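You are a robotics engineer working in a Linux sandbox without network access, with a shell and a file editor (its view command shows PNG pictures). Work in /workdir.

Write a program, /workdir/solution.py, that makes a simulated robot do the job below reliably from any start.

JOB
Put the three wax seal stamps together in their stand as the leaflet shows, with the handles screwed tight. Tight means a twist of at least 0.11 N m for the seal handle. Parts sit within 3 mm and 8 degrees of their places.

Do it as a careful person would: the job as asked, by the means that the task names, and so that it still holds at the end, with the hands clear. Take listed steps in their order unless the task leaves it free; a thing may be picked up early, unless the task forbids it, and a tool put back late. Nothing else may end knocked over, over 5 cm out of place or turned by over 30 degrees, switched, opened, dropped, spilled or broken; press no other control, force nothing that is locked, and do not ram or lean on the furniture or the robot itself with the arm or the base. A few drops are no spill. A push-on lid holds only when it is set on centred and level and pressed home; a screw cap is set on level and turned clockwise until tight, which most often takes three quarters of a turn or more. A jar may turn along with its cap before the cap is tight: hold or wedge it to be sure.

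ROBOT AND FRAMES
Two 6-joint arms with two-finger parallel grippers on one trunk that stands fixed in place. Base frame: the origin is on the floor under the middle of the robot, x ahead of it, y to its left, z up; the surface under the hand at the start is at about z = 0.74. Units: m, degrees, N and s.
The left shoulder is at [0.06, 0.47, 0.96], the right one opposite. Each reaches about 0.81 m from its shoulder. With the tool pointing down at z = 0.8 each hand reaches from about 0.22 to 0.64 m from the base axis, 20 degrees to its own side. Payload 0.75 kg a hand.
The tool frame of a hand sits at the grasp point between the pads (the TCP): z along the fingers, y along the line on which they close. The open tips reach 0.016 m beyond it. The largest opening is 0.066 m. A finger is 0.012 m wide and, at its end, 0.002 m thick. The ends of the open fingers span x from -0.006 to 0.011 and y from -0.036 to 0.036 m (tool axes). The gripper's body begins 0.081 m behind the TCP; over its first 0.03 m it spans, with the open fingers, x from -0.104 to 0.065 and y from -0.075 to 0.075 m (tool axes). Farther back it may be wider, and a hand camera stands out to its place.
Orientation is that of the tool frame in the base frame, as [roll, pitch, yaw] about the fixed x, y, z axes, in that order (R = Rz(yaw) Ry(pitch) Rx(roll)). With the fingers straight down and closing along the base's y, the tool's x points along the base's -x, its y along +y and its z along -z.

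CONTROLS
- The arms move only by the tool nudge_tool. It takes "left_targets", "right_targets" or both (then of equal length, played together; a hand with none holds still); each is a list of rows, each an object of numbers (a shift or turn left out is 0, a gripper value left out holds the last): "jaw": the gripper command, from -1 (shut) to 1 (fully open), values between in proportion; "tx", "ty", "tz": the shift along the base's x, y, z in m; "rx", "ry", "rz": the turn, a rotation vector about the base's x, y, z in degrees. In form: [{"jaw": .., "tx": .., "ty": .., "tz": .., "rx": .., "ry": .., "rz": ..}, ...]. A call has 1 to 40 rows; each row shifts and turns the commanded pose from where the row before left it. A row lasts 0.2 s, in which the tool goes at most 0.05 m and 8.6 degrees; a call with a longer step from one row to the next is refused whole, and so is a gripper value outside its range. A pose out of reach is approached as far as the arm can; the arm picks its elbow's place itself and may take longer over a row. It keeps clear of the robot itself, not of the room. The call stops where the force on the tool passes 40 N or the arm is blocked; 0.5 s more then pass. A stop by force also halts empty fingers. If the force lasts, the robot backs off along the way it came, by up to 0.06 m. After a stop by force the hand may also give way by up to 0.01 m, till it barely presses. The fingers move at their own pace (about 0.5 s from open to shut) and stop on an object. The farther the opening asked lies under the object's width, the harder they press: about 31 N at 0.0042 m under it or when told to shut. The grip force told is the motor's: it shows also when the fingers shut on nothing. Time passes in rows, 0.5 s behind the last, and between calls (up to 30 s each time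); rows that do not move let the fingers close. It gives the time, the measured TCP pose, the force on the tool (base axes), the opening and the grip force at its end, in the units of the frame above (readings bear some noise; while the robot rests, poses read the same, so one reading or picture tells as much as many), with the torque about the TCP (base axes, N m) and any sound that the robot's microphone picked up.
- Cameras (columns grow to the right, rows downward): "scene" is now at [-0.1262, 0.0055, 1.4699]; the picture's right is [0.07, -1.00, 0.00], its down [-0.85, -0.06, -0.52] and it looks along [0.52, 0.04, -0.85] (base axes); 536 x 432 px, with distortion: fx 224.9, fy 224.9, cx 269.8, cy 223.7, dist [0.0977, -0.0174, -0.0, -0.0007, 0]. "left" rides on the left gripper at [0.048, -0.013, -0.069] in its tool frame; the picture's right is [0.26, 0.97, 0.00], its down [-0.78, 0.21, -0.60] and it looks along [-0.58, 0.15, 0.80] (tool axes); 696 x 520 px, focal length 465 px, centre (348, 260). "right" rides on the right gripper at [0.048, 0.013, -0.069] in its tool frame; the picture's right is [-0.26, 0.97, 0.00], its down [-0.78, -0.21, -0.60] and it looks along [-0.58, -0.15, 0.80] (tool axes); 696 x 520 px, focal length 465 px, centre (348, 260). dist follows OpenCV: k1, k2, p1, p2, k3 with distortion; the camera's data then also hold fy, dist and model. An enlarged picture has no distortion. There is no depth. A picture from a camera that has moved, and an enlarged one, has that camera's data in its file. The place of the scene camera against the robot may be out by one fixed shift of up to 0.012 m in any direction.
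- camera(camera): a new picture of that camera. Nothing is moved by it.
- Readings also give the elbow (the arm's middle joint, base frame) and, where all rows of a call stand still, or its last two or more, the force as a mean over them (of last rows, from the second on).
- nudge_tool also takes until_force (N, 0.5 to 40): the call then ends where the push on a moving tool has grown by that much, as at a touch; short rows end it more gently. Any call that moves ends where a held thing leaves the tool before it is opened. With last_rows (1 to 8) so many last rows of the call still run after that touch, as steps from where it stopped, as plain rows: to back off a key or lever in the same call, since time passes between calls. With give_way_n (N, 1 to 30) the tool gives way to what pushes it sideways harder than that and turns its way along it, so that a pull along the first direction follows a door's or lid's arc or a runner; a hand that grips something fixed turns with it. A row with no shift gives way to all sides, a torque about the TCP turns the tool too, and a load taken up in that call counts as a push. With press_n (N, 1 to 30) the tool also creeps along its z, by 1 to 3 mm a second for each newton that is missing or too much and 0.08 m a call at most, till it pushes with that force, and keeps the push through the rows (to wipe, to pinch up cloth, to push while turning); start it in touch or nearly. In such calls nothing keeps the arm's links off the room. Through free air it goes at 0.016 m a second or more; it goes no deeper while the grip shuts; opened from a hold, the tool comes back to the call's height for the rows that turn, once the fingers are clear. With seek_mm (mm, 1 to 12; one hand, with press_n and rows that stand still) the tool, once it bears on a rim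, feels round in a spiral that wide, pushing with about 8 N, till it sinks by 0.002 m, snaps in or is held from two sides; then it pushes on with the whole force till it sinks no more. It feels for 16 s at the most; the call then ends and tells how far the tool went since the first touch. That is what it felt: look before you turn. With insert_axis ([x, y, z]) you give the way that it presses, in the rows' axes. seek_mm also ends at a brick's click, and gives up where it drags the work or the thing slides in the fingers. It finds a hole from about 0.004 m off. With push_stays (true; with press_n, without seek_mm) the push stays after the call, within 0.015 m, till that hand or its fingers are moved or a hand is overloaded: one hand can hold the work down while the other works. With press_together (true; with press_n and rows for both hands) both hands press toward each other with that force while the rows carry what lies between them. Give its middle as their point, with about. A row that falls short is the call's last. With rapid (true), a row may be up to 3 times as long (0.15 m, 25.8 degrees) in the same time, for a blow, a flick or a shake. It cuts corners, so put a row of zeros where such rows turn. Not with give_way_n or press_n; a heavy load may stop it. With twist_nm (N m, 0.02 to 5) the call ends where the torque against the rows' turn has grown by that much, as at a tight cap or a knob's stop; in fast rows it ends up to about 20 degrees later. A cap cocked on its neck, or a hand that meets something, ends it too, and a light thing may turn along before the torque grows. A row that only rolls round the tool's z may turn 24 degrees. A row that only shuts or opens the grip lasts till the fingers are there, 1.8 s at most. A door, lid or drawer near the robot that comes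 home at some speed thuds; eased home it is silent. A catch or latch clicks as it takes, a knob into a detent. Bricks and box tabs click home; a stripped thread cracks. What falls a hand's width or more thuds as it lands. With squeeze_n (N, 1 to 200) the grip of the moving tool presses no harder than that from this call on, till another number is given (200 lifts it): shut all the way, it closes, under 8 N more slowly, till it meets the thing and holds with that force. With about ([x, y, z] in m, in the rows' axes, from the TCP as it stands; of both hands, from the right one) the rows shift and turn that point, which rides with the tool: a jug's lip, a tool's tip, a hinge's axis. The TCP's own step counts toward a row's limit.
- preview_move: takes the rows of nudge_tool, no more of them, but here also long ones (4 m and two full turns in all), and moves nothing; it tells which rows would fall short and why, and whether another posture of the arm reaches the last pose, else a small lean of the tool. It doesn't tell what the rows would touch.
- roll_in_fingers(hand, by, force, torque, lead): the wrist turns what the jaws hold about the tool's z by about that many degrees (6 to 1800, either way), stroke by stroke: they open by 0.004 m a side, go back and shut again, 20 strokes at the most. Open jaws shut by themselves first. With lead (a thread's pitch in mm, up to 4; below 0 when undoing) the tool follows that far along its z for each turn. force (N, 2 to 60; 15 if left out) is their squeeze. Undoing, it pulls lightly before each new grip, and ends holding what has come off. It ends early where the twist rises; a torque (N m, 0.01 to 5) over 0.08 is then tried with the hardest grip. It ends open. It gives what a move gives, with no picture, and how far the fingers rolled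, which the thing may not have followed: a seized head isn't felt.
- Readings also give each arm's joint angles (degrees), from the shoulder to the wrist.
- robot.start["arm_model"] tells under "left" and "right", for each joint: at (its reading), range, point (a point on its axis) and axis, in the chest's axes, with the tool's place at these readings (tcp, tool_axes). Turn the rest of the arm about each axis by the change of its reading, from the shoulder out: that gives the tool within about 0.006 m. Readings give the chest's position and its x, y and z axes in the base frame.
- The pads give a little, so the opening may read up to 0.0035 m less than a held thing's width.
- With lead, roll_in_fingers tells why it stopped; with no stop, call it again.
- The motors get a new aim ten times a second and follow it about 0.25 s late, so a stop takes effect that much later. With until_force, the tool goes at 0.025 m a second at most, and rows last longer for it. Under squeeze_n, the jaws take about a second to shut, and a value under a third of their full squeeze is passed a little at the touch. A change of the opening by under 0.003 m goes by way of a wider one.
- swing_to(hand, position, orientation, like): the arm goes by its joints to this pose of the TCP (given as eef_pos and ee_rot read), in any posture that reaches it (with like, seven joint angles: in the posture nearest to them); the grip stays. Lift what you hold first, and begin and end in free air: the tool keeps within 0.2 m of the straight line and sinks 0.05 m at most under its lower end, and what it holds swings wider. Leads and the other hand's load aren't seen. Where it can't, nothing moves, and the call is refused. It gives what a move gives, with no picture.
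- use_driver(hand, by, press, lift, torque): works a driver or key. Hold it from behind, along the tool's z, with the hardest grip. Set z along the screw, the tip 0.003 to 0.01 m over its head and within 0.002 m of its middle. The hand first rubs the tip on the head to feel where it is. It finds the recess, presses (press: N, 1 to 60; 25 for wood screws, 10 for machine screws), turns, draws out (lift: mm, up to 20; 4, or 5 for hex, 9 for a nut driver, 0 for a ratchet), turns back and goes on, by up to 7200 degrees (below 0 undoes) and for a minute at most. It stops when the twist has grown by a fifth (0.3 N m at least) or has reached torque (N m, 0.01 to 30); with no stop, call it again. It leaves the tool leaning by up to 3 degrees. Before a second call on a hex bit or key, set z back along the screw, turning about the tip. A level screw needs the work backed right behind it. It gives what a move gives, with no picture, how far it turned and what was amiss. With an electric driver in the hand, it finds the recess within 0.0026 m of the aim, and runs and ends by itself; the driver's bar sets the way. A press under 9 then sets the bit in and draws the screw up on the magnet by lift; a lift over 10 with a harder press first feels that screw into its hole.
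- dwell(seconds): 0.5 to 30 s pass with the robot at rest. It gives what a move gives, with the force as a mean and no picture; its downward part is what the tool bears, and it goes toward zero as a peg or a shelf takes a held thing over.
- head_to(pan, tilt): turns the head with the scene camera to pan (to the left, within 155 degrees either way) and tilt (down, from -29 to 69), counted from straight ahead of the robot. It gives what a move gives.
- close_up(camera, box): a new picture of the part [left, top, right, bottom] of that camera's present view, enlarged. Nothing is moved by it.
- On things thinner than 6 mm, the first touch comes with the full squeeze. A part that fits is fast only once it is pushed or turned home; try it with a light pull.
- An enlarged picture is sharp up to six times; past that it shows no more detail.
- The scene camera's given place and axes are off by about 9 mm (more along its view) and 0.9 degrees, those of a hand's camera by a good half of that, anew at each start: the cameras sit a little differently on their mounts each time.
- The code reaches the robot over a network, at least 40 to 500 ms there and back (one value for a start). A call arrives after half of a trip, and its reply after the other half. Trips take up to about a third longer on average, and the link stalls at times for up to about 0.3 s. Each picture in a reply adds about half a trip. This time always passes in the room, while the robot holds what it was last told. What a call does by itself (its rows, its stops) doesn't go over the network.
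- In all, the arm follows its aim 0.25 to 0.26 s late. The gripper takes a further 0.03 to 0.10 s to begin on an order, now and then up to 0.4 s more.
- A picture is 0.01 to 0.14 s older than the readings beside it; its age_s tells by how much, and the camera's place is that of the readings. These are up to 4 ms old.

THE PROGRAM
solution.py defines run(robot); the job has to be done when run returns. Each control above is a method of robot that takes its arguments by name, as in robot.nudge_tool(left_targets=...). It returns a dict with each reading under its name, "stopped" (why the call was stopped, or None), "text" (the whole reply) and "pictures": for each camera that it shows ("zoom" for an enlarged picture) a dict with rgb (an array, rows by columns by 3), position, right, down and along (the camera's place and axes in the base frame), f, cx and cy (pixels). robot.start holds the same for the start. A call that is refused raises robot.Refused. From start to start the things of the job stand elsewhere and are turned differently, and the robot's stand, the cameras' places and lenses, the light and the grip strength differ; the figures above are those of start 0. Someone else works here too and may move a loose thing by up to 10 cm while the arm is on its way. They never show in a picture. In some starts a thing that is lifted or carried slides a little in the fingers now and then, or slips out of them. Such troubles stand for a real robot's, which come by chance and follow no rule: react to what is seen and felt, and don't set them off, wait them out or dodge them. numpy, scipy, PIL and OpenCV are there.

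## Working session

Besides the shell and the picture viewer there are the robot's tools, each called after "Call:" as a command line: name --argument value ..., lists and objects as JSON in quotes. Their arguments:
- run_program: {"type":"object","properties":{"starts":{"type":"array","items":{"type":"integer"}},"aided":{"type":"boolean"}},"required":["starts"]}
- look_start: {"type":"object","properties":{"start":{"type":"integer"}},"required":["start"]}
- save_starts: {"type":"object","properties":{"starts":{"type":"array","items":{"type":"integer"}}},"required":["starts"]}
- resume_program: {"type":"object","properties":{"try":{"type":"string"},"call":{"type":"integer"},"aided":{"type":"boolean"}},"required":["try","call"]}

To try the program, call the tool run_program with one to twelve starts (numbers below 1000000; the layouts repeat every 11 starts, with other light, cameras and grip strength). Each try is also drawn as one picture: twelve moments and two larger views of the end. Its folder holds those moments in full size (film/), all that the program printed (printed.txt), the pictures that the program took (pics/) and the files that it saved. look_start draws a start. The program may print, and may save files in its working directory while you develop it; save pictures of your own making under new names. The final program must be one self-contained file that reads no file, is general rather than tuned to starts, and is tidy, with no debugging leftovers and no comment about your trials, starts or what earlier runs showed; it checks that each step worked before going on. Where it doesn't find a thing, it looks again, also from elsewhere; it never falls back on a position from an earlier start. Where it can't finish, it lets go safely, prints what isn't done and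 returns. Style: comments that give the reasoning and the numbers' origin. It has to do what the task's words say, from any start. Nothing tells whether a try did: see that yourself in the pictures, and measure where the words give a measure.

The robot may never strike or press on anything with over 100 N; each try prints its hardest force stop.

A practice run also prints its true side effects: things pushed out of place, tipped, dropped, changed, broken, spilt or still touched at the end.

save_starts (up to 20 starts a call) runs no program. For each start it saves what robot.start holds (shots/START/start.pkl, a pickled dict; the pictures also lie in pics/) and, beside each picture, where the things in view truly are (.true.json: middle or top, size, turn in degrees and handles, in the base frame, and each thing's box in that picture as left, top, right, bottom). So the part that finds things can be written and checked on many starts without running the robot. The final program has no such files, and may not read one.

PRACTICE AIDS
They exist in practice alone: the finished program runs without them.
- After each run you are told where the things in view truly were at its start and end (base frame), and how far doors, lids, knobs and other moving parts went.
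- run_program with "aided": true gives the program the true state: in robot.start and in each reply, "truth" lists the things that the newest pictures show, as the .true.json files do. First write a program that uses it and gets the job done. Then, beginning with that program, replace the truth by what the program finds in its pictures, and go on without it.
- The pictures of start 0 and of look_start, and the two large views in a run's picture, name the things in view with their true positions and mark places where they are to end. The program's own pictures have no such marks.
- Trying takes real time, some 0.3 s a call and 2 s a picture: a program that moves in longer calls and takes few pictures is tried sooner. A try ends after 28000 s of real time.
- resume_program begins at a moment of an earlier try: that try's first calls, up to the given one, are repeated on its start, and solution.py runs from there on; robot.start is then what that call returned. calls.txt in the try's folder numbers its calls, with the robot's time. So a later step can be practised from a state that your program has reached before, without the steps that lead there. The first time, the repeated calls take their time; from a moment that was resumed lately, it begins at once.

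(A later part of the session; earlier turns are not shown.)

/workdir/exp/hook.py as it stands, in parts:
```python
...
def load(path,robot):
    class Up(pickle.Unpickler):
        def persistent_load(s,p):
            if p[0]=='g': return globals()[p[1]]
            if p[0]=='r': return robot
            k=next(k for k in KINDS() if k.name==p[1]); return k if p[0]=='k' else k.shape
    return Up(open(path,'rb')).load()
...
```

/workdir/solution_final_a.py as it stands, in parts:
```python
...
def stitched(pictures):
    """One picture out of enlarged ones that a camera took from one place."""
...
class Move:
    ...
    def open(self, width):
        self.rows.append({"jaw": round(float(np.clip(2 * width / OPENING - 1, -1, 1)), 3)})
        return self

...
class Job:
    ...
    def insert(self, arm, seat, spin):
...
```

Call:
run_program --starts '[100,101,102,103,104,105,106,107,108,109,110]' --aided false

```text
start 100: the program ran to its end; ended at 1144 s after 501 calls; force stops 0; side effects: none; picture: runs/036_start100/film.png
truly, at the start (base frame, m): square seal die middle [0.374, -0.067, 0.761], turned -110.0 degrees; seal collar middle [0.667, 0.317, 0.746], turned -123.0 degrees; hexagonal seal die middle [0.602, 0.198, 0.77], turned 109.0 degrees; seal collar middle [0.478, 0.22, 0.755], turned 77.0 degrees; oblong seal die middle [0.365, 0.316, 0.761], turned 23.0 degrees; seal collar middle [0.622, -0.273, 0.746], turned 40.0 degrees; seal handle middle [0.598, -0.212, 0.785], turned -34.0 degrees; seal handle middle [0.373, 0.188, 0.776], turned -17.0 degrees; seal handle middle [0.52, -0.136, 0.785], turned 78.0 degrees; seal project board middle [0.515, 0.02, 0.748], turned -90.0 degrees; seal stand middle [0.54,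 0.02, 0.76], turned -90.0 degrees
truly, at the end (base frame, m): square seal die middle [0.54, 0.08, 0.786], turned -93.0 degrees; hexagonal seal die middle [0.54, 0.02, 0.786], turned 85.0 degrees; seal collar middle [0.54, 0.081, 0.792], turned 36.0 degrees; oblong seal die middle [0.539, -0.039, 0.786], turned -92.0 degrees; seal handle middle [0.54, 0.08, 0.835], turned 29.0 degrees; seal handle middle [0.54, 0.02, 0.835], turned -59.0 degrees; seal handle middle [0.539, -0.039, 0.835], turned 70.0 degrees
Trouble: the collar isn't where it was.
All three stamps stand assembled and tight.

start 101: the program ran to its end; ended at 1239 s after 478 calls; force stops 0; side effects: none; picture: runs/036_start101/film.png
truly, at the start (base frame, m): square seal die middle [0.549, -0.187, 0.77], turned -33.0 degrees; seal collar middle [0.384, 0.237, 0.746], turned 91.0 degrees; hexagonal seal die middle [0.58, 0.274, 0.77], turned 142.0 degrees; seal collar middle [0.481, -0.114, 0.755], turned -114.0 degrees; oblong seal die middle [0.345, 0.102, 0.761], turned 65.0 degrees; seal collar middle [0.439, -0.243, 0.755], turned 130.0 degrees; seal handle middle [0.378, -0.062, 0.753], turned 84.0 degrees; seal handle middle [0.315, 0.266, 0.776], turned 136.0 degrees; seal handle middle [0.452, 0.16, 0.785], turned 116.0 degrees; seal project board middle [0.515, 0.02, 0.748], turned -90.0 degrees; seal stand middle [0.54, 0.02, 0.76], turned -90.0 degrees
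truly, at the end (base frame, m): square seal die middle [0.541, 0.081, 0.786], turned -93.0 degrees; hexagonal seal die middle [0.54, 0.021, 0.786], turned 145.0 degrees; oblong seal die middle [0.54, -0.039, 0.786], turned 88.0 degrees; seal handle middle [0.541, 0.081, 0.835], turned 22.0 degrees; seal handle middle [0.54, 0.021, 0.835], turned -147.0 degrees; seal handle middle [0.54, -0.039, 0.835], turned 41.0 degrees
All three stamps stand assembled and tight.

start 102: the program ran to its end; ended at 1221 s after 585 calls; force stops 0; side effects: none; picture: runs/036_start102/film.png
truly, at the start (base frame, m): square seal die middle [0.62, -0.265, 0.77], turned 174.0 degrees; seal collar middle [0.661, 0.12, 0.755], turned 162.0 degrees; hexagonal seal die middle [0.565, -0.248, 0.77], turned 43.0 degrees; seal collar middle [0.447, 0.098, 0.748], turned 89.0 degrees; oblong seal die middle [0.488, 0.232, 0.77], turned -146.0 degrees; seal collar middle [0.479, 0.038, 0.755], turned 15.0 degrees; seal handle middle [0.695, -0.189, 0.755], turned 95.0 degrees; seal handle middle [0.548, 0.269, 0.776], turned -19.0 degrees; seal handle middle [0.383, 0.001, 0.776], turned 29.0 degrees; seal project board middle [0.565, -0.03, 0.748], turned -90.0 degrees; seal stand middle [0.59, -0.03, 0.76], turned -90.0 degrees
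truly, at the end (base frame, m): square seal die middle [0.591, 0.031, 0.786], turned -93.0 degrees; hexagonal seal die middle [0.591, -0.029, 0.786], turned 85.0 degrees; oblong seal die middle [0.59, -0.089, 0.786], turned 88.0 degrees; seal handle middle [0.591, 0.031, 0.835], turned -27.0 degrees; seal handle middle [0.591, -0.029, 0.835], turned -139.0 degrees; seal handle middle [0.59, -0.089, 0.835], turned 50.0 degrees
Trouble: there is no room to put the red handle down.
All three stamps stand assembled and tight.

start 103: the program ran to its end; ended at 1068 s after 496 calls; force stops 0; side effects: none; picture: runs/036_start103/film.png
truly, at the start (base frame, m): square seal die middle [0.476, 0.341, 0.761], turned -168.0 degrees; seal collar middle [0.438, 0.26, 0.755], turned 54.0 degrees; hexagonal seal die middle [0.631, -0.16, 0.765], turned -112.0 degrees; seal collar middle [0.508, -0.132, 0.755], turned 17.0 degrees; oblong seal die middle [0.59, 0.185, 0.77], turned 74.0 degrees; seal collar middle [0.383, 0.066, 0.746], turned -170.0 degrees; seal handle middle [0.536, -0.281, 0.754], turned -3.0 degrees; seal handle middle [0.354, 0.203, 0.776], turned 101.0 degrees; seal handle middle [0.305, -0.149, 0.776], turned -104.0 degrees; seal project board middle [0.515, 0.02, 0.748], turned -90.0 degrees; seal stand middle [0.54, 0.02, 0.76], turned -90.0 degrees
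truly, at the end (base frame, m): square seal die middle [0.54, 0.08, 0.786], turned 177.0 degrees; hexagonal seal die middle [0.54, 0.02, 0.786], turned 25.0 degrees; oblong seal die middle [0.539, -0.04, 0.786], turned 88.0 degrees; seal handle middle [0.54, 0.08, 0.835], turned -34.0 degrees; seal handle middle [0.54, 0.02, 0.835], turned 45.0 degrees; seal handle middle [0.539, -0.04, 0.835], turned -159.0 degrees
All three stamps stand assembled and tight.

start 104: the program ran to its end; ended at 1101 s after 505 calls; force stops 0; side effects: none; picture: runs/036_start104/film.png
truly, at the start (base frame, m): square seal die middle [0.612, -0.237, 0.77], turned -47.0 degrees; seal collar middle [0.628, -0.099, 0.746], turned 137.0 degrees; hexagonal seal die middle [0.51, 0.369, 0.761], turned -175.0 degrees; seal collar middle [0.596, 0.319, 0.746], turned 15.0 degrees; oblong seal die middle [0.337, 0.117, 0.761], turned -145.0 degrees; seal collar middle [0.604, -0.191, 0.755], turned 53.0 degrees; seal handle middle [0.457, 0.028, 0.785], turned 5.0 degrees; seal handle middle [0.523, 0.27, 0.785], turned 101.0 degrees; seal handle middle [0.445, -0.281, 0.753], turned -1.0 degrees; seal project board middle [0.515, 0.02, 0.748], turned -90.0 degrees; seal stand middle [0.54, 0.02, 0.76], turned -90.0 degrees
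truly, at the end (base frame, m): square seal die middle [0.54, 0.08, 0.786], turned -3.0 degrees; hexagonal seal die middle [0.54, 0.02, 0.786], turned -155.0 degrees; oblong seal die middle [0.54, -0.039, 0.786], turned -92.0 degrees; seal handle middle [0.54, 0.08, 0.835], turned 21.0 degrees; seal handle middle [0.54, 0.02, 0.835], turned 41.0 degrees; seal handle middle [0.54, -0.039, 0.835], turned 177.0 degrees
All three stamps stand assembled and tight.

start 105: the program ran to its end; ended at 1160 s after 479 calls; force stops 0; side effects: none; picture: runs/036_start105/film.png
truly, at the start (base frame, m): square seal die middle [0.516, 0.219, 0.77], turned 88.0 degrees; seal collar middle [0.532, -0.129, 0.755], turned -12.0 degrees; hexagonal seal die middle [0.356, -0.123, 0.761], turned -100.0 degrees; seal collar middle [0.571, 0.212, 0.755], turned 135.0 degrees; oblong seal die middle [0.369, -0.011, 0.761], turned 115.0 degrees; seal collar middle [0.384, -0.196, 0.746], turned 180.0 degrees; seal handle middle [0.561, -0.234, 0.785], turned 24.0 degrees; seal handle middle [0.337, 0.158, 0.776], turned -169.0 degrees; seal handle middle [0.47, 0.109, 0.785], turned -163.0 degrees; seal project board middle [0.515, 0.02, 0.748], turned -90.0 degrees; seal stand middle [0.54, 0.02, 0.76], turned -90.0 degrees
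truly, at the end (base frame, m): square seal die middle [0.54, 0.081, 0.786], turned 87.0 degrees; hexagonal seal die middle [0.54, 0.021, 0.786], turned -34.0 degrees; seal collar middle [0.54, 0.08, 0.792], turned 124.0 degrees; oblong seal die middle [0.539, -0.039, 0.786], turned 88.0 degrees; seal handle middle [0.54, 0.081, 0.835], turned 103.0 degrees; seal handle middle [0.54, 0.021, 0.835], turned -92.0 degrees; seal handle middle [0.539, -0.039, 0.835], turned -172.0 degrees
Trouble: the hexagonal die isn't where it was.
All three stamps stand assembled and tight.

start 106: the program ran to its end; ended at 1145 s after 443 calls; force stops 0; side effects: none; picture: runs/036_start106/film.png
truly, at the start (base frame, m): square seal die middle [0.652, 0.246, 0.761], turned -9.0 degrees; seal collar middle [0.584, 0.215, 0.755], turned -1.0 degrees; hexagonal seal die middle [0.413, 0.273, 0.761], turned 66.0 degrees; seal collar middle [0.343, 0.131, 0.746], turned 43.0 degrees; oblong seal die middle [0.539, 0.211, 0.77], turned 12.0 degrees; seal collar middle [0.417, -0.053, 0.755], turned -97.0 degrees; seal handle middle [0.593, -0.246, 0.785], turned -30.0 degrees; seal handle middle [0.345, -0.007, 0.776], turned -125.0 degrees; seal handle middle [0.371, -0.184, 0.776], turned -176.0 degrees; seal project board middle [0.515, -0.03, 0.748], turned -90.0 degrees; seal stand middle [0.54, -0.03, 0.76], turned -90.0 degrees
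truly, at the end (base frame, m): square seal die middle [0.54, 0.03, 0.786], turned -3.0 degrees; hexagonal seal die middle [0.54, -0.03, 0.786], turned -35.0 degrees; oblong seal die middle [0.54, -0.091, 0.786], turned -92.0 degrees; seal handle middle [0.54, 0.03, 0.835], turned 20.0 degrees; seal handle middle [0.54, -0.03, 0.835], turned -107.0 degrees; seal handle middle [0.54, -0.091, 0.835], turned -151.0 degrees
All three stamps stand assembled and tight.

start 107: the program ran to its end; ended at 1488 s after 672 calls; force stops 0; side effects: none; picture: runs/036_start107/film.png
truly, at the start (base frame, m): square seal die middle [0.408, 0.143, 0.761], turned 114.0 degrees; seal collar middle [0.537, -0.104, 0.755], turned -111.0 degrees; hexagonal seal die middle [0.416, -0.178, 0.761], turned 40.0 degrees; seal collar middle [0.58, 0.378, 0.746], turned -174.0 degrees; oblong seal die middle [0.605, 0.33, 0.761], turned -121.0 degrees; seal collar middle [0.682, 0.12, 0.748], turned -91.0 degrees; seal handle middle [0.504, -0.048, 0.785], turned -34.0 degrees; seal handle middle [0.424, 0.01, 0.776], turned 61.0 degrees; seal handle middle [0.552, -0.174, 0.785], turned 72.0 degrees; seal project board middle [0.565, 0.02, 0.748], turned -90.0 degrees; seal stand middle [0.59, 0.02, 0.76], turned -90.0 degrees
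truly, at the end (base frame, m): seal collar middle [0.589, 0.08, 0.792], turned 106.0 degrees; oblong seal die middle [0.589, -0.041, 0.786], turned -92.0 degrees; seal handle middle [0.59, 0.079, 0.835], turned -11.0 degrees; seal handle middle [0.59, 0.019, 0.835], turned 121.0 degrees; seal handle middle [0.589, -0.041, 0.835], turned 122.0 degrees
Trouble: the collar isn't where it was.
Trouble: the collar isn't where it was.
Trouble: the collar isn't where it was.
Trouble: the collar isn't where it was.
All three stamps stand assembled and tight.

start 108: the program ran to its end; ended at 1197 s after 544 calls; force stops 0; side effects: none; picture: runs/036_start108/film.png
truly, at the start (base frame, m): square seal die middle [0.422, 0.182, 0.77], turned 87.0 degrees; seal collar middle [0.626, 0.276, 0.748], turned -92.0 degrees; hexagonal seal die middle [0.57, -0.204, 0.77], turned -84.0 degrees; seal collar middle [0.519, 0.284, 0.755], turned -56.0 degrees; oblong seal die middle [0.498, 0.226, 0.77], turned -77.0 degrees; seal collar middle [0.641, -0.131, 0.746], turned 112.0 degrees; seal handle middle [0.336, 0.004, 0.776], turned 31.0 degrees; seal handle middle [0.365, 0.231, 0.776], turned -146.0 degrees; seal handle middle [0.367, -0.19, 0.776], turned -23.0 degrees; seal stand middle [0.54, 0.02, 0.76], turned -90.0 degrees; seal project board middle [0.515, 0.02, 0.748], turned -90.0 degrees
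truly, at the end (base frame, m): square seal die middle [0.54, 0.081, 0.786], turned 87.0 degrees; hexagonal seal die middle [0.54, 0.021, 0.786], turned -95.0 degrees; seal collar middle [0.54, 0.081, 0.792], turned -61.0 degrees; oblong seal die middle [0.54, -0.039, 0.786], turned -92.0 degrees; seal handle middle [0.54, 0.081, 0.835], turned 67.0 degrees; seal handle middle [0.54, 0.021, 0.835], turned 145.0 degrees; seal handle middle [0.54, -0.039, 0.835], turned -63.0 degrees
Trouble: the collar isn't where it was.
All three stamps stand assembled and tight.

start 109: the program ran to its end; ended at 1162 s after 514 calls; force stops 0; side effects: none; picture: runs/036_start109/film.png
truly, at the start (base frame, m): square seal die middle [0.381, -0.197, 0.761], turned 126.0 degrees; seal collar middle [0.399, 0.076, 0.748], turned 87.0 degrees; hexagonal seal die middle [0.606, -0.084, 0.77], turned 104.0 degrees; seal collar middle [0.595, 0.153, 0.755], turned -110.0 degrees; oblong seal die middle [0.416, 0.236, 0.761], turned -100.0 degrees; seal collar middle [0.542, -0.225, 0.755], turned -77.0 degrees; seal handle middle [0.572, -0.281, 0.785], turned 169.0 degrees; seal handle middle [0.521, 0.176, 0.785], turned -109.0 degrees; seal handle middle [0.353, -0.278, 0.776], turned 11.0 degrees; seal project board middle [0.515, -0.08, 0.748], turned -90.0 degrees; seal stand middle [0.54, -0.08, 0.76], turned -90.0 degrees
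truly, at the end (base frame, m): square seal die middle [0.54, -0.02, 0.786], turned 177.0 degrees; hexagonal seal die middle [0.54, -0.08, 0.786], turned 85.0 degrees; oblong seal die middle [0.54, -0.14, 0.786], turned -92.0 degrees; seal handle middle [0.54, -0.02, 0.835], turned 166.0 degrees; seal handle middle [0.54, -0.08, 0.835], turned 158.0 degrees; seal handle middle [0.54, -0.14, 0.835], turned -18.0 degrees
All three stamps stand assembled and tight.

start 110: the program ran to its end; ended at 1186 s after 561 calls; force stops 0; side effects: none; picture: runs/036_start110/film.png
truly, at the start (base frame, m): square seal die middle [0.457, -0.084, 0.77], turned -126.0 degrees; seal collar middle [0.597, -0.006, 0.755], turned 13.0 degrees; hexagonal seal die middle [0.267, 0.261, 0.761], turned 69.0 degrees; seal collar middle [0.351, 0.055, 0.746], turned -98.0 degrees; oblong seal die middle [0.505, 0.195, 0.77], turned 31.0 degrees; seal collar middle [0.481, -0.233, 0.755], turned -68.0 degrees; seal handle middle [0.526, -0.244, 0.785], turned -120.0 degrees; seal handle middle [0.578, 0.224, 0.785], turned 124.0 degrees; seal handle middle [0.307, -0.098, 0.776], turned -71.0 degrees; seal project board middle [0.515, 0.02, 0.748], turned -90.0 degrees; seal stand middle [0.54, 0.02, 0.76], turned -90.0 degrees
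truly, at the end (base frame, m): square seal die middle [0.541, 0.08, 0.786], turned -93.0 degrees; hexagonal seal die middle [0.54, 0.02, 0.786], turned 145.0 degrees; oblong seal die middle [0.54, -0.041, 0.786], turned 88.0 degrees; seal handle middle [0.541, 0.08, 0.835], turned -63.0 degrees; seal handle middle [0.54, 0.02, 0.835], turned 144.0 degrees; seal handle middle [0.54, -0.041, 0.835], turned -127.0 degrees
Trouble: the square die isn't where it was.
All three stamps stand assembled and tight.
```

```bash
cd /workdir && md5sum solution.py solution_final_a.py && ls runs/036_start107 runs/036_start107/film && cat runs/036_start107/printed.txt
```

```text
6fc8385eb62a63d6d3685c6f51422518  solution.py
6fc8385eb62a63d6d3685c6f51422518  solution_final_a.py
runs/036_start107:
calls.txt
film
film.png
pics
printed.txt
solution.py

runs/036_start107/film:
00_0s.png
01_53s.png
02_103s.png
03_169s.png
04_265s.png
05_412s.png
06_569s.png
07_691s.png
08_859s.png
09_1062s.png
10_1314s.png
11_1488s.png
Trouble: the collar isn't where it was.
Trouble: the collar isn't where it was.
Trouble: the collar isn't where it was.
Trouble: the collar isn't where it was.
All three stamps stand assembled and tight.
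```

View /workdir/runs/036_start107/film.png

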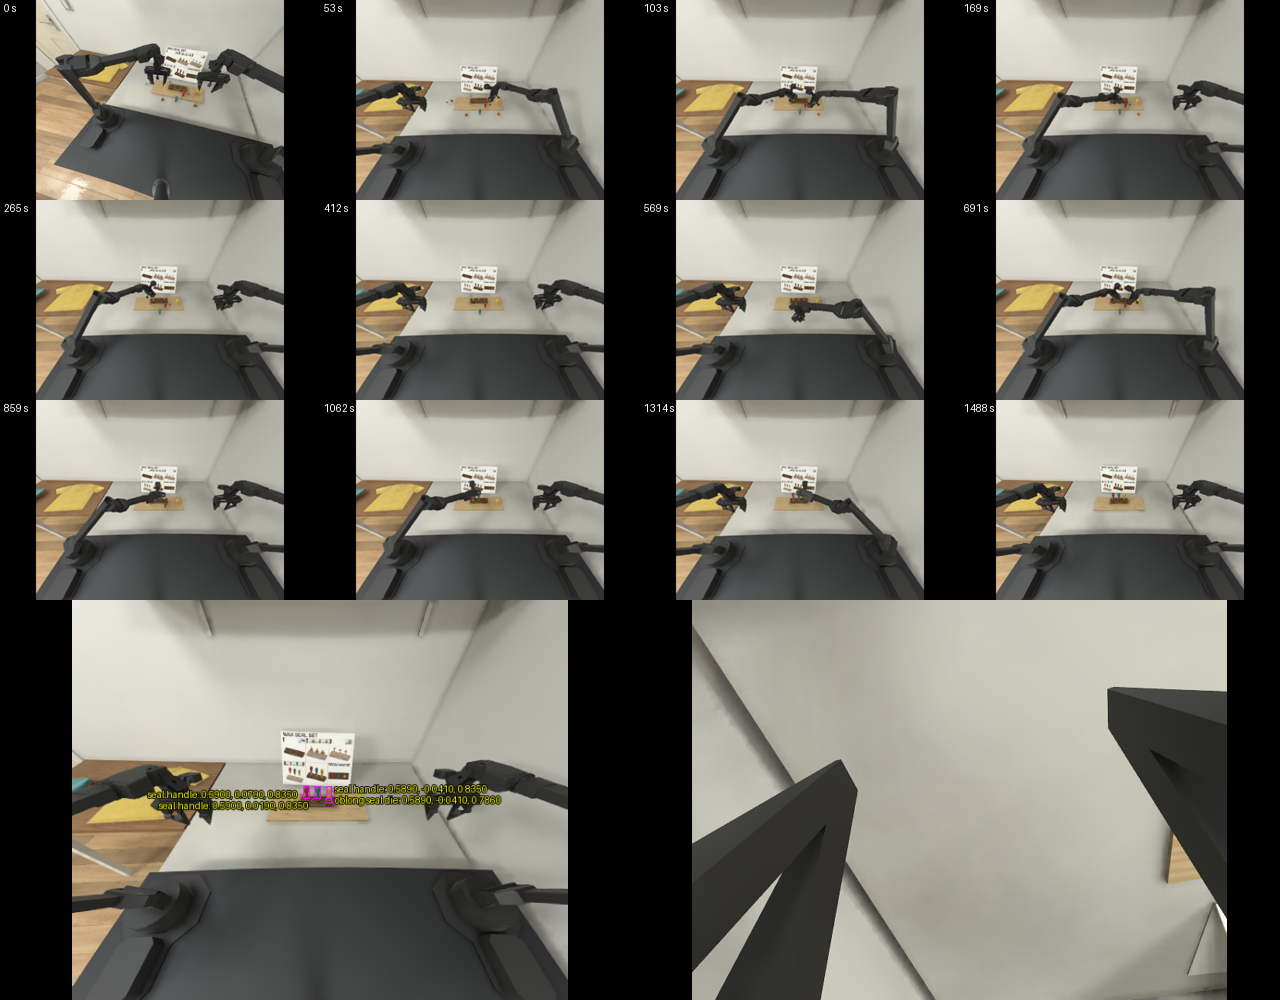

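```bash
cd /workdir && for s in 100 107 102; do ls runs/036_start$s/pics | tail -8; tail -14 runs/036_start$s/calls.txt | cut -c1-160; done; sed -n '/^class Job/,$p' solution.py | tail -150
```

```text
553_zoom.json
553_zoom.png
554_zoom.json
554_zoom.png
555_zoom.json
555_zoom.png
556_zoom.json
556_zoom.png
488 1128.7 s nudge_tool
489 1129.9 s nudge_tool
490 1135.4 s nudge_tool
491 1135.6 s close_up
492 1141.0 s nudge_tool
493 1141.2 s camera
494 1141.5 s close_up
495 1141.8 s close_up
496 1142.1 s close_up
497 1142.4 s close_up
498 1142.8 s close_up
499 1143.1 s close_up
500 1143.4 s close_up
501 1143.7 s close_up
729_zoom.json
729_zoom.png
730_zoom.json
730_zoom.png
731_zoom.json
731_zoom.png
732_zoom.json
732_zoom.png
659 1469.3 s nudge_tool
660 1470.5 s nudge_tool
661 1472.6 s nudge_tool
662 1473.9 s nudge_tool
663 1479.5 s nudge_tool
664 1479.7 s close_up
665 1485.2 s nudge_tool
666 1485.4 s camera
667 1485.8 s close_up
668 1486.2 s close_up
669 1486.5 s close_up
670 1486.9 s close_up
671 1487.2 s close_up
672 1487.5 s close_up
635_zoom.json
635_zoom.png
636_zoom.json
636_zoom.png
637_zoom.json
637_zoom.png
638_zoom.json
638_zoom.png
572 1220.0 s nudge_tool
573 1220.1 s camera
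574 1220.2 s close_up
575 1220.2 s close_up
576 1220.3 s close_up
577 1220.5 s close_up
578 1220.5 s close_up
579 1220.6 s close_up
580 1220.7 s close_up
581 1220.8 s close_up
582 1220.9 s close_up
583 1221.0 s close_up
584 1221.1 s close_up
585 1221.2 s close_up

    def screw(self, seat):
        """Turns a handle home in strokes. The hand leans, so it swings round the handle's axis to do that."""
        part, world = seat.part, self.world
        opening, room = part.kind.width + SPARE / 2, Room(world, part)
        tools = gripping(grip_point(part.kind, seat.pose())).swapaxes(0, 1)
        costs = np.array([room.costs(arm, tools, opening, 0) for arm in self.arms])
        steps = sweeps(costs)
        mean = sum(np.where(k <= steps, np.roll(costs, k, -1), 0) for k in range(17)) / (steps + 1).clip(1)
        total = mean + 40 / steps.clip(0.01) + 0.2 * np.array([room.costs(arm, tools, opening) for arm in self.arms])
        best = cheapest(total)
        arm, axes, steps = self.arms[best[0]], tools[best[1:]][:3, :3], steps[best]
        if steps < 3 or not self.reach_for(arm, part, axes, SPARE / 2, seat=seat):
            raise Trouble(f"there is no room to turn the {part}")
        twists = []
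        while not self.is_tight(seat, twists):
            arc = inverse(arm.shoulder, gripping(grip_point(part.kind, seat.pose()), rz(-AZIMUTHS[:steps + 1]) @ axes))
            Move(arm).shut().through(arc[1:], down=1).wait(1).run(squeeze_n=SQUEEZE)
            self.check_grip(arm, part)
            seat.turned += steps * STEP
            twists.append(arm.reading("torque")[2])
            Move(arm).open(opening).press(0).through(arc[-2::-1]).wait(1).run()
            if len(twists) % 4 == 0:
                shot = world.shoot(arm)
                self.belief.loosen(self.stand, covariance([0.3 * MM, 0.3 * MM, 0], [0, 0, 0.2 * DEG]))
                self.belief.loosen(seat.base, covariance([0.3 * MM, 0.3 * MM, 0], [0, 0, 2 * DEG]))
                self.see_stamp(shot, seat)
                if not self.is_filled(shot, seat):
                    raise Trouble(f"the {part} doesn't show square on its stud")
        self.withdraw(arm, opening)
        self.inspect(seat)
        seat.done = seat.part is part and (seat.local - part.local)[2, 3] > THREAD - 1.5 * MM
        if not seat.done:
            seat.turned, seat.tries = 0.0, seat.tries + MOST_TRIES // 4
            raise Trouble(f"the {part} isn't down on its collar")

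    @staticmethod
    def is_tight(seat, twists):
        """The torque read at a stroke's end holds the joints' friction, so only its rise counts. Should that
        not show, two turns past the thread's end leave the pads slipping, which takes twice the twist asked."""
        if len(twists) >= 6 and min(twists[-3:]) > np.median(twists[:-3]) + TIGHT:
            return True
        return seat.turned > 6 * 360 * DEG

    # ------------------------------------------------ the order of things

    def plan_for(self, part, avoid=()):
        return Plan(self.world, part, next(seat for seat in self.seats if part in seat.parts and not seat.part), avoid)

    def bring(self, seat):
        """Brings this seat's part a step nearer, or moves a part that has to go before it."""
        plans = [Plan(self.world, part, seat) for part in seat.parts if part.loose]
        if not plans:
            seat.tries += MOST_TRIES // 3
            raise Trouble(f"no {seat.kind.name} is in sight")
        costs = [plan.choose() for plan in plans]
        plan, cost = plans[np.argmin(costs)], min(costs)
        for part in self.world.parts:   # one that lies behind the seat is fetched while it can be
            if part.loose and part is not plan.part and norm((part.pose() - seat.pose())[:3, 3]) < 0.15:
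                early = self.plan_for(part)
                later, now = early.choose(filled=seat), early.choose(aside=True)
                if now < later:
                    plan, cost = early, now
                    break
        avoid = []
        while np.isfinite(cost) and len(avoid) < 3 and len(plan.part.failed_grips) % 3 < 2:
            blockers = plan.blockers()
            if not blockers:
                return self.transfer(plan)
            avoid.append(plan.part.pose()[:3, 3])
            plan = self.plan_for(blockers[0], avoid)
            cost = plan.choose(aside=True)
        self.fetch(plan.part)

    def transfer(self, plan):
        plan.part.failed_grips.append((plan.arm, plan.axes))
        if self.pick(plan):
            self.put(plan)
            plan.part.failed_grips.clear()

    def clear_hands(self, seat=None):
        """Gets both hands empty and away. If the `seat` in work is given, a held part is stood down with care."""
        for arm in self.arms:
            if arm.load:
                Move(arm).shut().run()
            if arm.load and arm.width < 3 * MM:
                if seat and arm.load in seat.parts and norm((arm.load.pose() - seat.pose())[:2, 3]) < 15 * MM:
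                    self.fill(seat, arm)   # it may have dropped right in
                else:
                    arm.load.found, arm.load = False, None
            if arm.load:
                self.lift(arm, 30 * MM)
                if not arm.synced:
                    arm.swing(arm.aim)
            elif not arm.parked:
                Move(arm).open(arm.width + SPARE / 2).run()
        for arm in sorted(self.arms, key=lambda arm: bool(arm.load)):
            if arm.load and seat:
                plan = self.plan_for(arm.load)
                plan.arm = arm
                self.put(plan)
            elif arm.load:
                self.lay_down(arm)
            self.park(arm)

    def recover(self, seat):
        """After trouble: gets the hands clear, and takes stock."""
        for attempt in range(4):
            try:
                self.clear_hands(None if attempt else seat)
                self.inspect(seat)
                self.survey()
                return self.search()
            except (Trouble, Halted) as trouble:
                print(f"More trouble: {trouble}.")
        raise Trouble("the hands don't get clear")

    def assemble(self):
        while waiting := [seat for seat in self.seats
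                          if not seat.done and seat.tries < MOST_TRIES and (not seat.below or seat.below.done)]:
            seat = waiting[0]
            seat.tries += 1
            try:
                if seat.part:
                    self.screw(seat)
                else:
                    self.bring(seat)
            except (Trouble, Halted) as trouble:
                print(f"Trouble: {trouble}.")
                self.recover(seat)

    def review(self):
        """With the hands away, checks that the finished stamps still stand."""
        shot = self.overlook()
        self.world.see(shot, self.stand)
        for seat in self.seats:
            if seat.threaded and seat.done and not self.world.see(shot, seat.part):
                self.inspect(seat)


def run(robot):
    job = Job(robot)
    for steps in ((job.begin, job.assemble, job.review, job.assemble), (job.clear_hands,)):
        try:
            for step in steps:
                step()
        except (Trouble, Halted) as trouble:
            print(f"Stopped: {trouble}.")
    undone = [seat.kind.name for seat in job.seats if not seat.done]
    print("Not done: " + ", ".join(undone) if undone else "All three stamps stand assembled and tight.")
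```

```bash
cd /workdir && python3 - <<'E'
import glob,json,cv2,numpy as np
stand={1:(.54,.02),2:(.54,.02),3:(.59,-.03),4:(.54,.02),5:(.54,.02),6:(.54,.02),7:(.54,-.03),8:(.59,.02),9:(.54,.02),10:(.54,-.08),0:(.54,.02)}
tiles=[]
for s in range(100,111):
    fs=sorted(glob.glob(f'runs/036_start{s}/pics/*_zoom.json'))[-14:]
    x,y=stand[s%11]
    best=None
    for f in fs:
        d=json.load(open(f))
        if s==100 and best is None: print(d)
        if 'position' not in d: continue
        P=np.array([x,y,.81])-d['position']
        c=np.array([P@d['right'],P@d['down'],P@d['along']])
        im=cv2.imread(f.replace('.json','.png'))
        u=d['cx']+d['f']*c[0]/c[2]; v=d['cy']+d['f']*c[1]/c[2]
        m=min(u,im.shape[1]-u,v,im.shape[0]-v)
        if d['position'][2]>1.3 and (best is None or m>best[0]): best=(m,f,u,v,d['f']/c[2])
    print(s,best)
E
```

```text
{'position': [0.4703, -0.1423, 0.8915], 'right': [-0.9095, 0.382, 0.1638], 'down': [0.2621, 0.2212, 0.9393], 'along': [0.3225, 0.8973, -0.3014], 'f': 1160.3, 'cx': 349.2, 'cy': 260.0, 'age_s': 0.05}
{'position': [0.4693, -0.143, 0.8884], 'right': [-0.9082, 0.3837, 0.1673], 'down': [0.2675, 0.2247, 0.937], 'along': [0.3219, 0.8957, -0.3067], 'f': 1160.3, 'cx': 349.2, 'cy': 260.0, 'age_s': 0.04}
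{'position': [0.3154, 0.1, 0.9315], 'right': [0.0638, 0.9865, -0.1511], 'down': [0.4909, 0.1008, 0.8653], 'along': [0.8688, -0.1294, -0.4779], 'f': 930.3, 'cx': 348.0, 'cy': 260.0, 'age_s': 0.043}
{'position': [0.2938, -0.0473, 0.8889], 'right': [-0.0405, 0.9846, -0.1696], 'down': [0.3481, 0.173, 0.9214], 'along': [0.9366, -0.0217, -0.3497], 'f': 1160.3, 'cx': 349.2, 'cy': 260.0, 'age_s': 0.054}
{'position': [0.2938, -0.0461, 0.8862], 'right': [-0.041, 0.9856, -0.164], 'down': [0.3496, 0.168, 0.9217], 'along': [0.936, -0.0196, -0.3515], 'f': 1160.3, 'cx': 349.2, 'cy': 260.0, 'age_s': 0.049}
{'position': [0.313, -0.0843, 0.9106], 'right': [-0.1196, 0.9762, 0.1811], 'down': [0.4393, -0.1116, 0.8914], 'along': [0.8904, 0.1862, -0.4155], 'f': 930.3, 'cx': 348.0, 'cy': 260.0, 'age_s': 0.026}
{'position': [-0.1116, -0.0, 1.4863], 'right': [0.0004, -1.0, 0.0], 'down': [-0.7438, -0.0003, -0.6684], 'along': [0.6684, 0.0003, -0.7438], 'f': 1367.3, 'cx': 1092.0, 'cy': 323.2, 'age_s': 0.052}
100 (np.float64(48.912602289672584), 'runs/036_start100/pics/553_zoom.json', np.float64(48.912602289672584), np.float64(275.9743803710713), np.float64(1422.9132915316106))
101 (np.float64(52.058383459085576), 'runs/036_start101/pics/532_zoom.json', np.float64(52.058383459085576), np.float64(259.525795207505), np.float64(1597.525302797897))
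102 (np.float64(39.25987981857344), 'runs/036_start102/pics/633_zoom.json', np.float64(136.93016929310318), np.float64(394.74012018142656), np.float64(1614.7820801281655))
103 (np.float64(46.0569726321984), 'runs/036_start103/pics/547_zoom.json', np.float64(46.0569726321984), np.float64(289.14876684496153), np.float64(1295.0381357790238))
104 (np.float64(49.0225483946962), 'runs/036_start104/pics/557_zoom.json', np.float64(49.0225483946962), np.float64(270.3019426575724), np.float64(1523.2080352936794))
105 (np.float64(46.69551664328463), 'runs/036_start105/pics/532_zoom.json', np.float64(46.69551664328463), np.float64(272.2719463039334), np.float64(1441.951375103076))
106 (np.float64(127.70245938468088), 'runs/036_start106/pics/495_zoom.json', np.float64(127.70245938468088), np.float64(262.68753950642264), np.float64(1533.3871483515584))
107 (np.float64(184.1497501017246), 'runs/036_start107/pics/729_zoom.json', np.float64(301.76629940436743), np.float64(249.8502498982754), np.float64(1186.685029781628))
108 (np.float64(46.313131837418986), 'runs/036_start108/pics/596_zoom.json', np.float64(54.018117025398986), np.float64(46.313131837418986), np.float64(1656.0776836575876))
109 (np.float64(154.17111385837057), 'runs/036_start109/pics/568_zoom.json', np.float64(186.8113018054555), np.float64(279.8288861416294), np.float64(1379.9853822744856))
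110 (np.float64(46.76058337671903), 'runs/036_start110/pics/612_zoom.json', np.float64(46.76058337671903), np.float64(269.56238462704727), np.float64(1466.2016286770545))
```

```bash
cd /workdir && cat > /tmp/endview.py <<'E'
import glob,json,cv2,numpy as np,sys
sys.path.insert(0,'/workdir')
import importlib.util
sp=importlib.util.spec_from_file_location('sol','/workdir/solution_final_a.py'); sol=importlib.util.module_from_spec(sp); sp.loader.exec_module(sol)
stand={3:(.59,-.03),7:(.54,-.03),8:(.59,.02),10:(.54,-.08)}
tiles=[]; hand=[]
for d0 in sorted(glob.glob(sys.argv[1]+'_start*')):
    s=int(d0.split('start')[-1])
    fs=sorted(glob.glob(f'{d0}/pics/*_zoom.json'))
    x,y=stand.get(s%11,(.54,.02))
    pics=[]
    k=len(fs)-1
    while k>=0:
        d=json.load(open(fs[k]))
        if d['position'][2]<1.3: break
        d['rgb']=cv2.imread(fs[k].replace('.json','.png')); pics.append(d); k-=1
    p=sol.stitched(pics)
    P=np.array([x,y,.805])-p['position']; c=np.array([P@p['right'],P@p['down'],P@p['along']])
    u=p['cx']+p['f']*c[0]/c[2]; v=p['cy']+p['f']*c[1]/c[2]; sc=1750/(p['f']/c[2])
    t=cv2.warpAffine(p['rgb'],np.array([[sc,0,200-sc*u],[0,sc,140-sc*v]]),(400,280))
    cv2.putText(t,str(s),(5,22),0,.7,(0,0,255),2); tiles.append(t)
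    h=cv2.resize(cv2.imread(fs[k].replace('.json','.png')),(400,300),interpolation=cv2.INTER_AREA)
    cv2.putText(h,str(s),(5,22),0,.7,(0,0,255),2); hand.append(h)
for name,ts in (('scene',tiles),('hand',hand)):
    while len(ts)%4: ts.append(np.zeros_like(ts[0]))
    cv2.imwrite(f'/tmp/end_{name}.png',np.vstack([np.hstack(ts[i:i+4]) for i in range(0,len(ts),4)]))
E
python3 /tmp/endview.py runs/036
```

```text
(no output)
```

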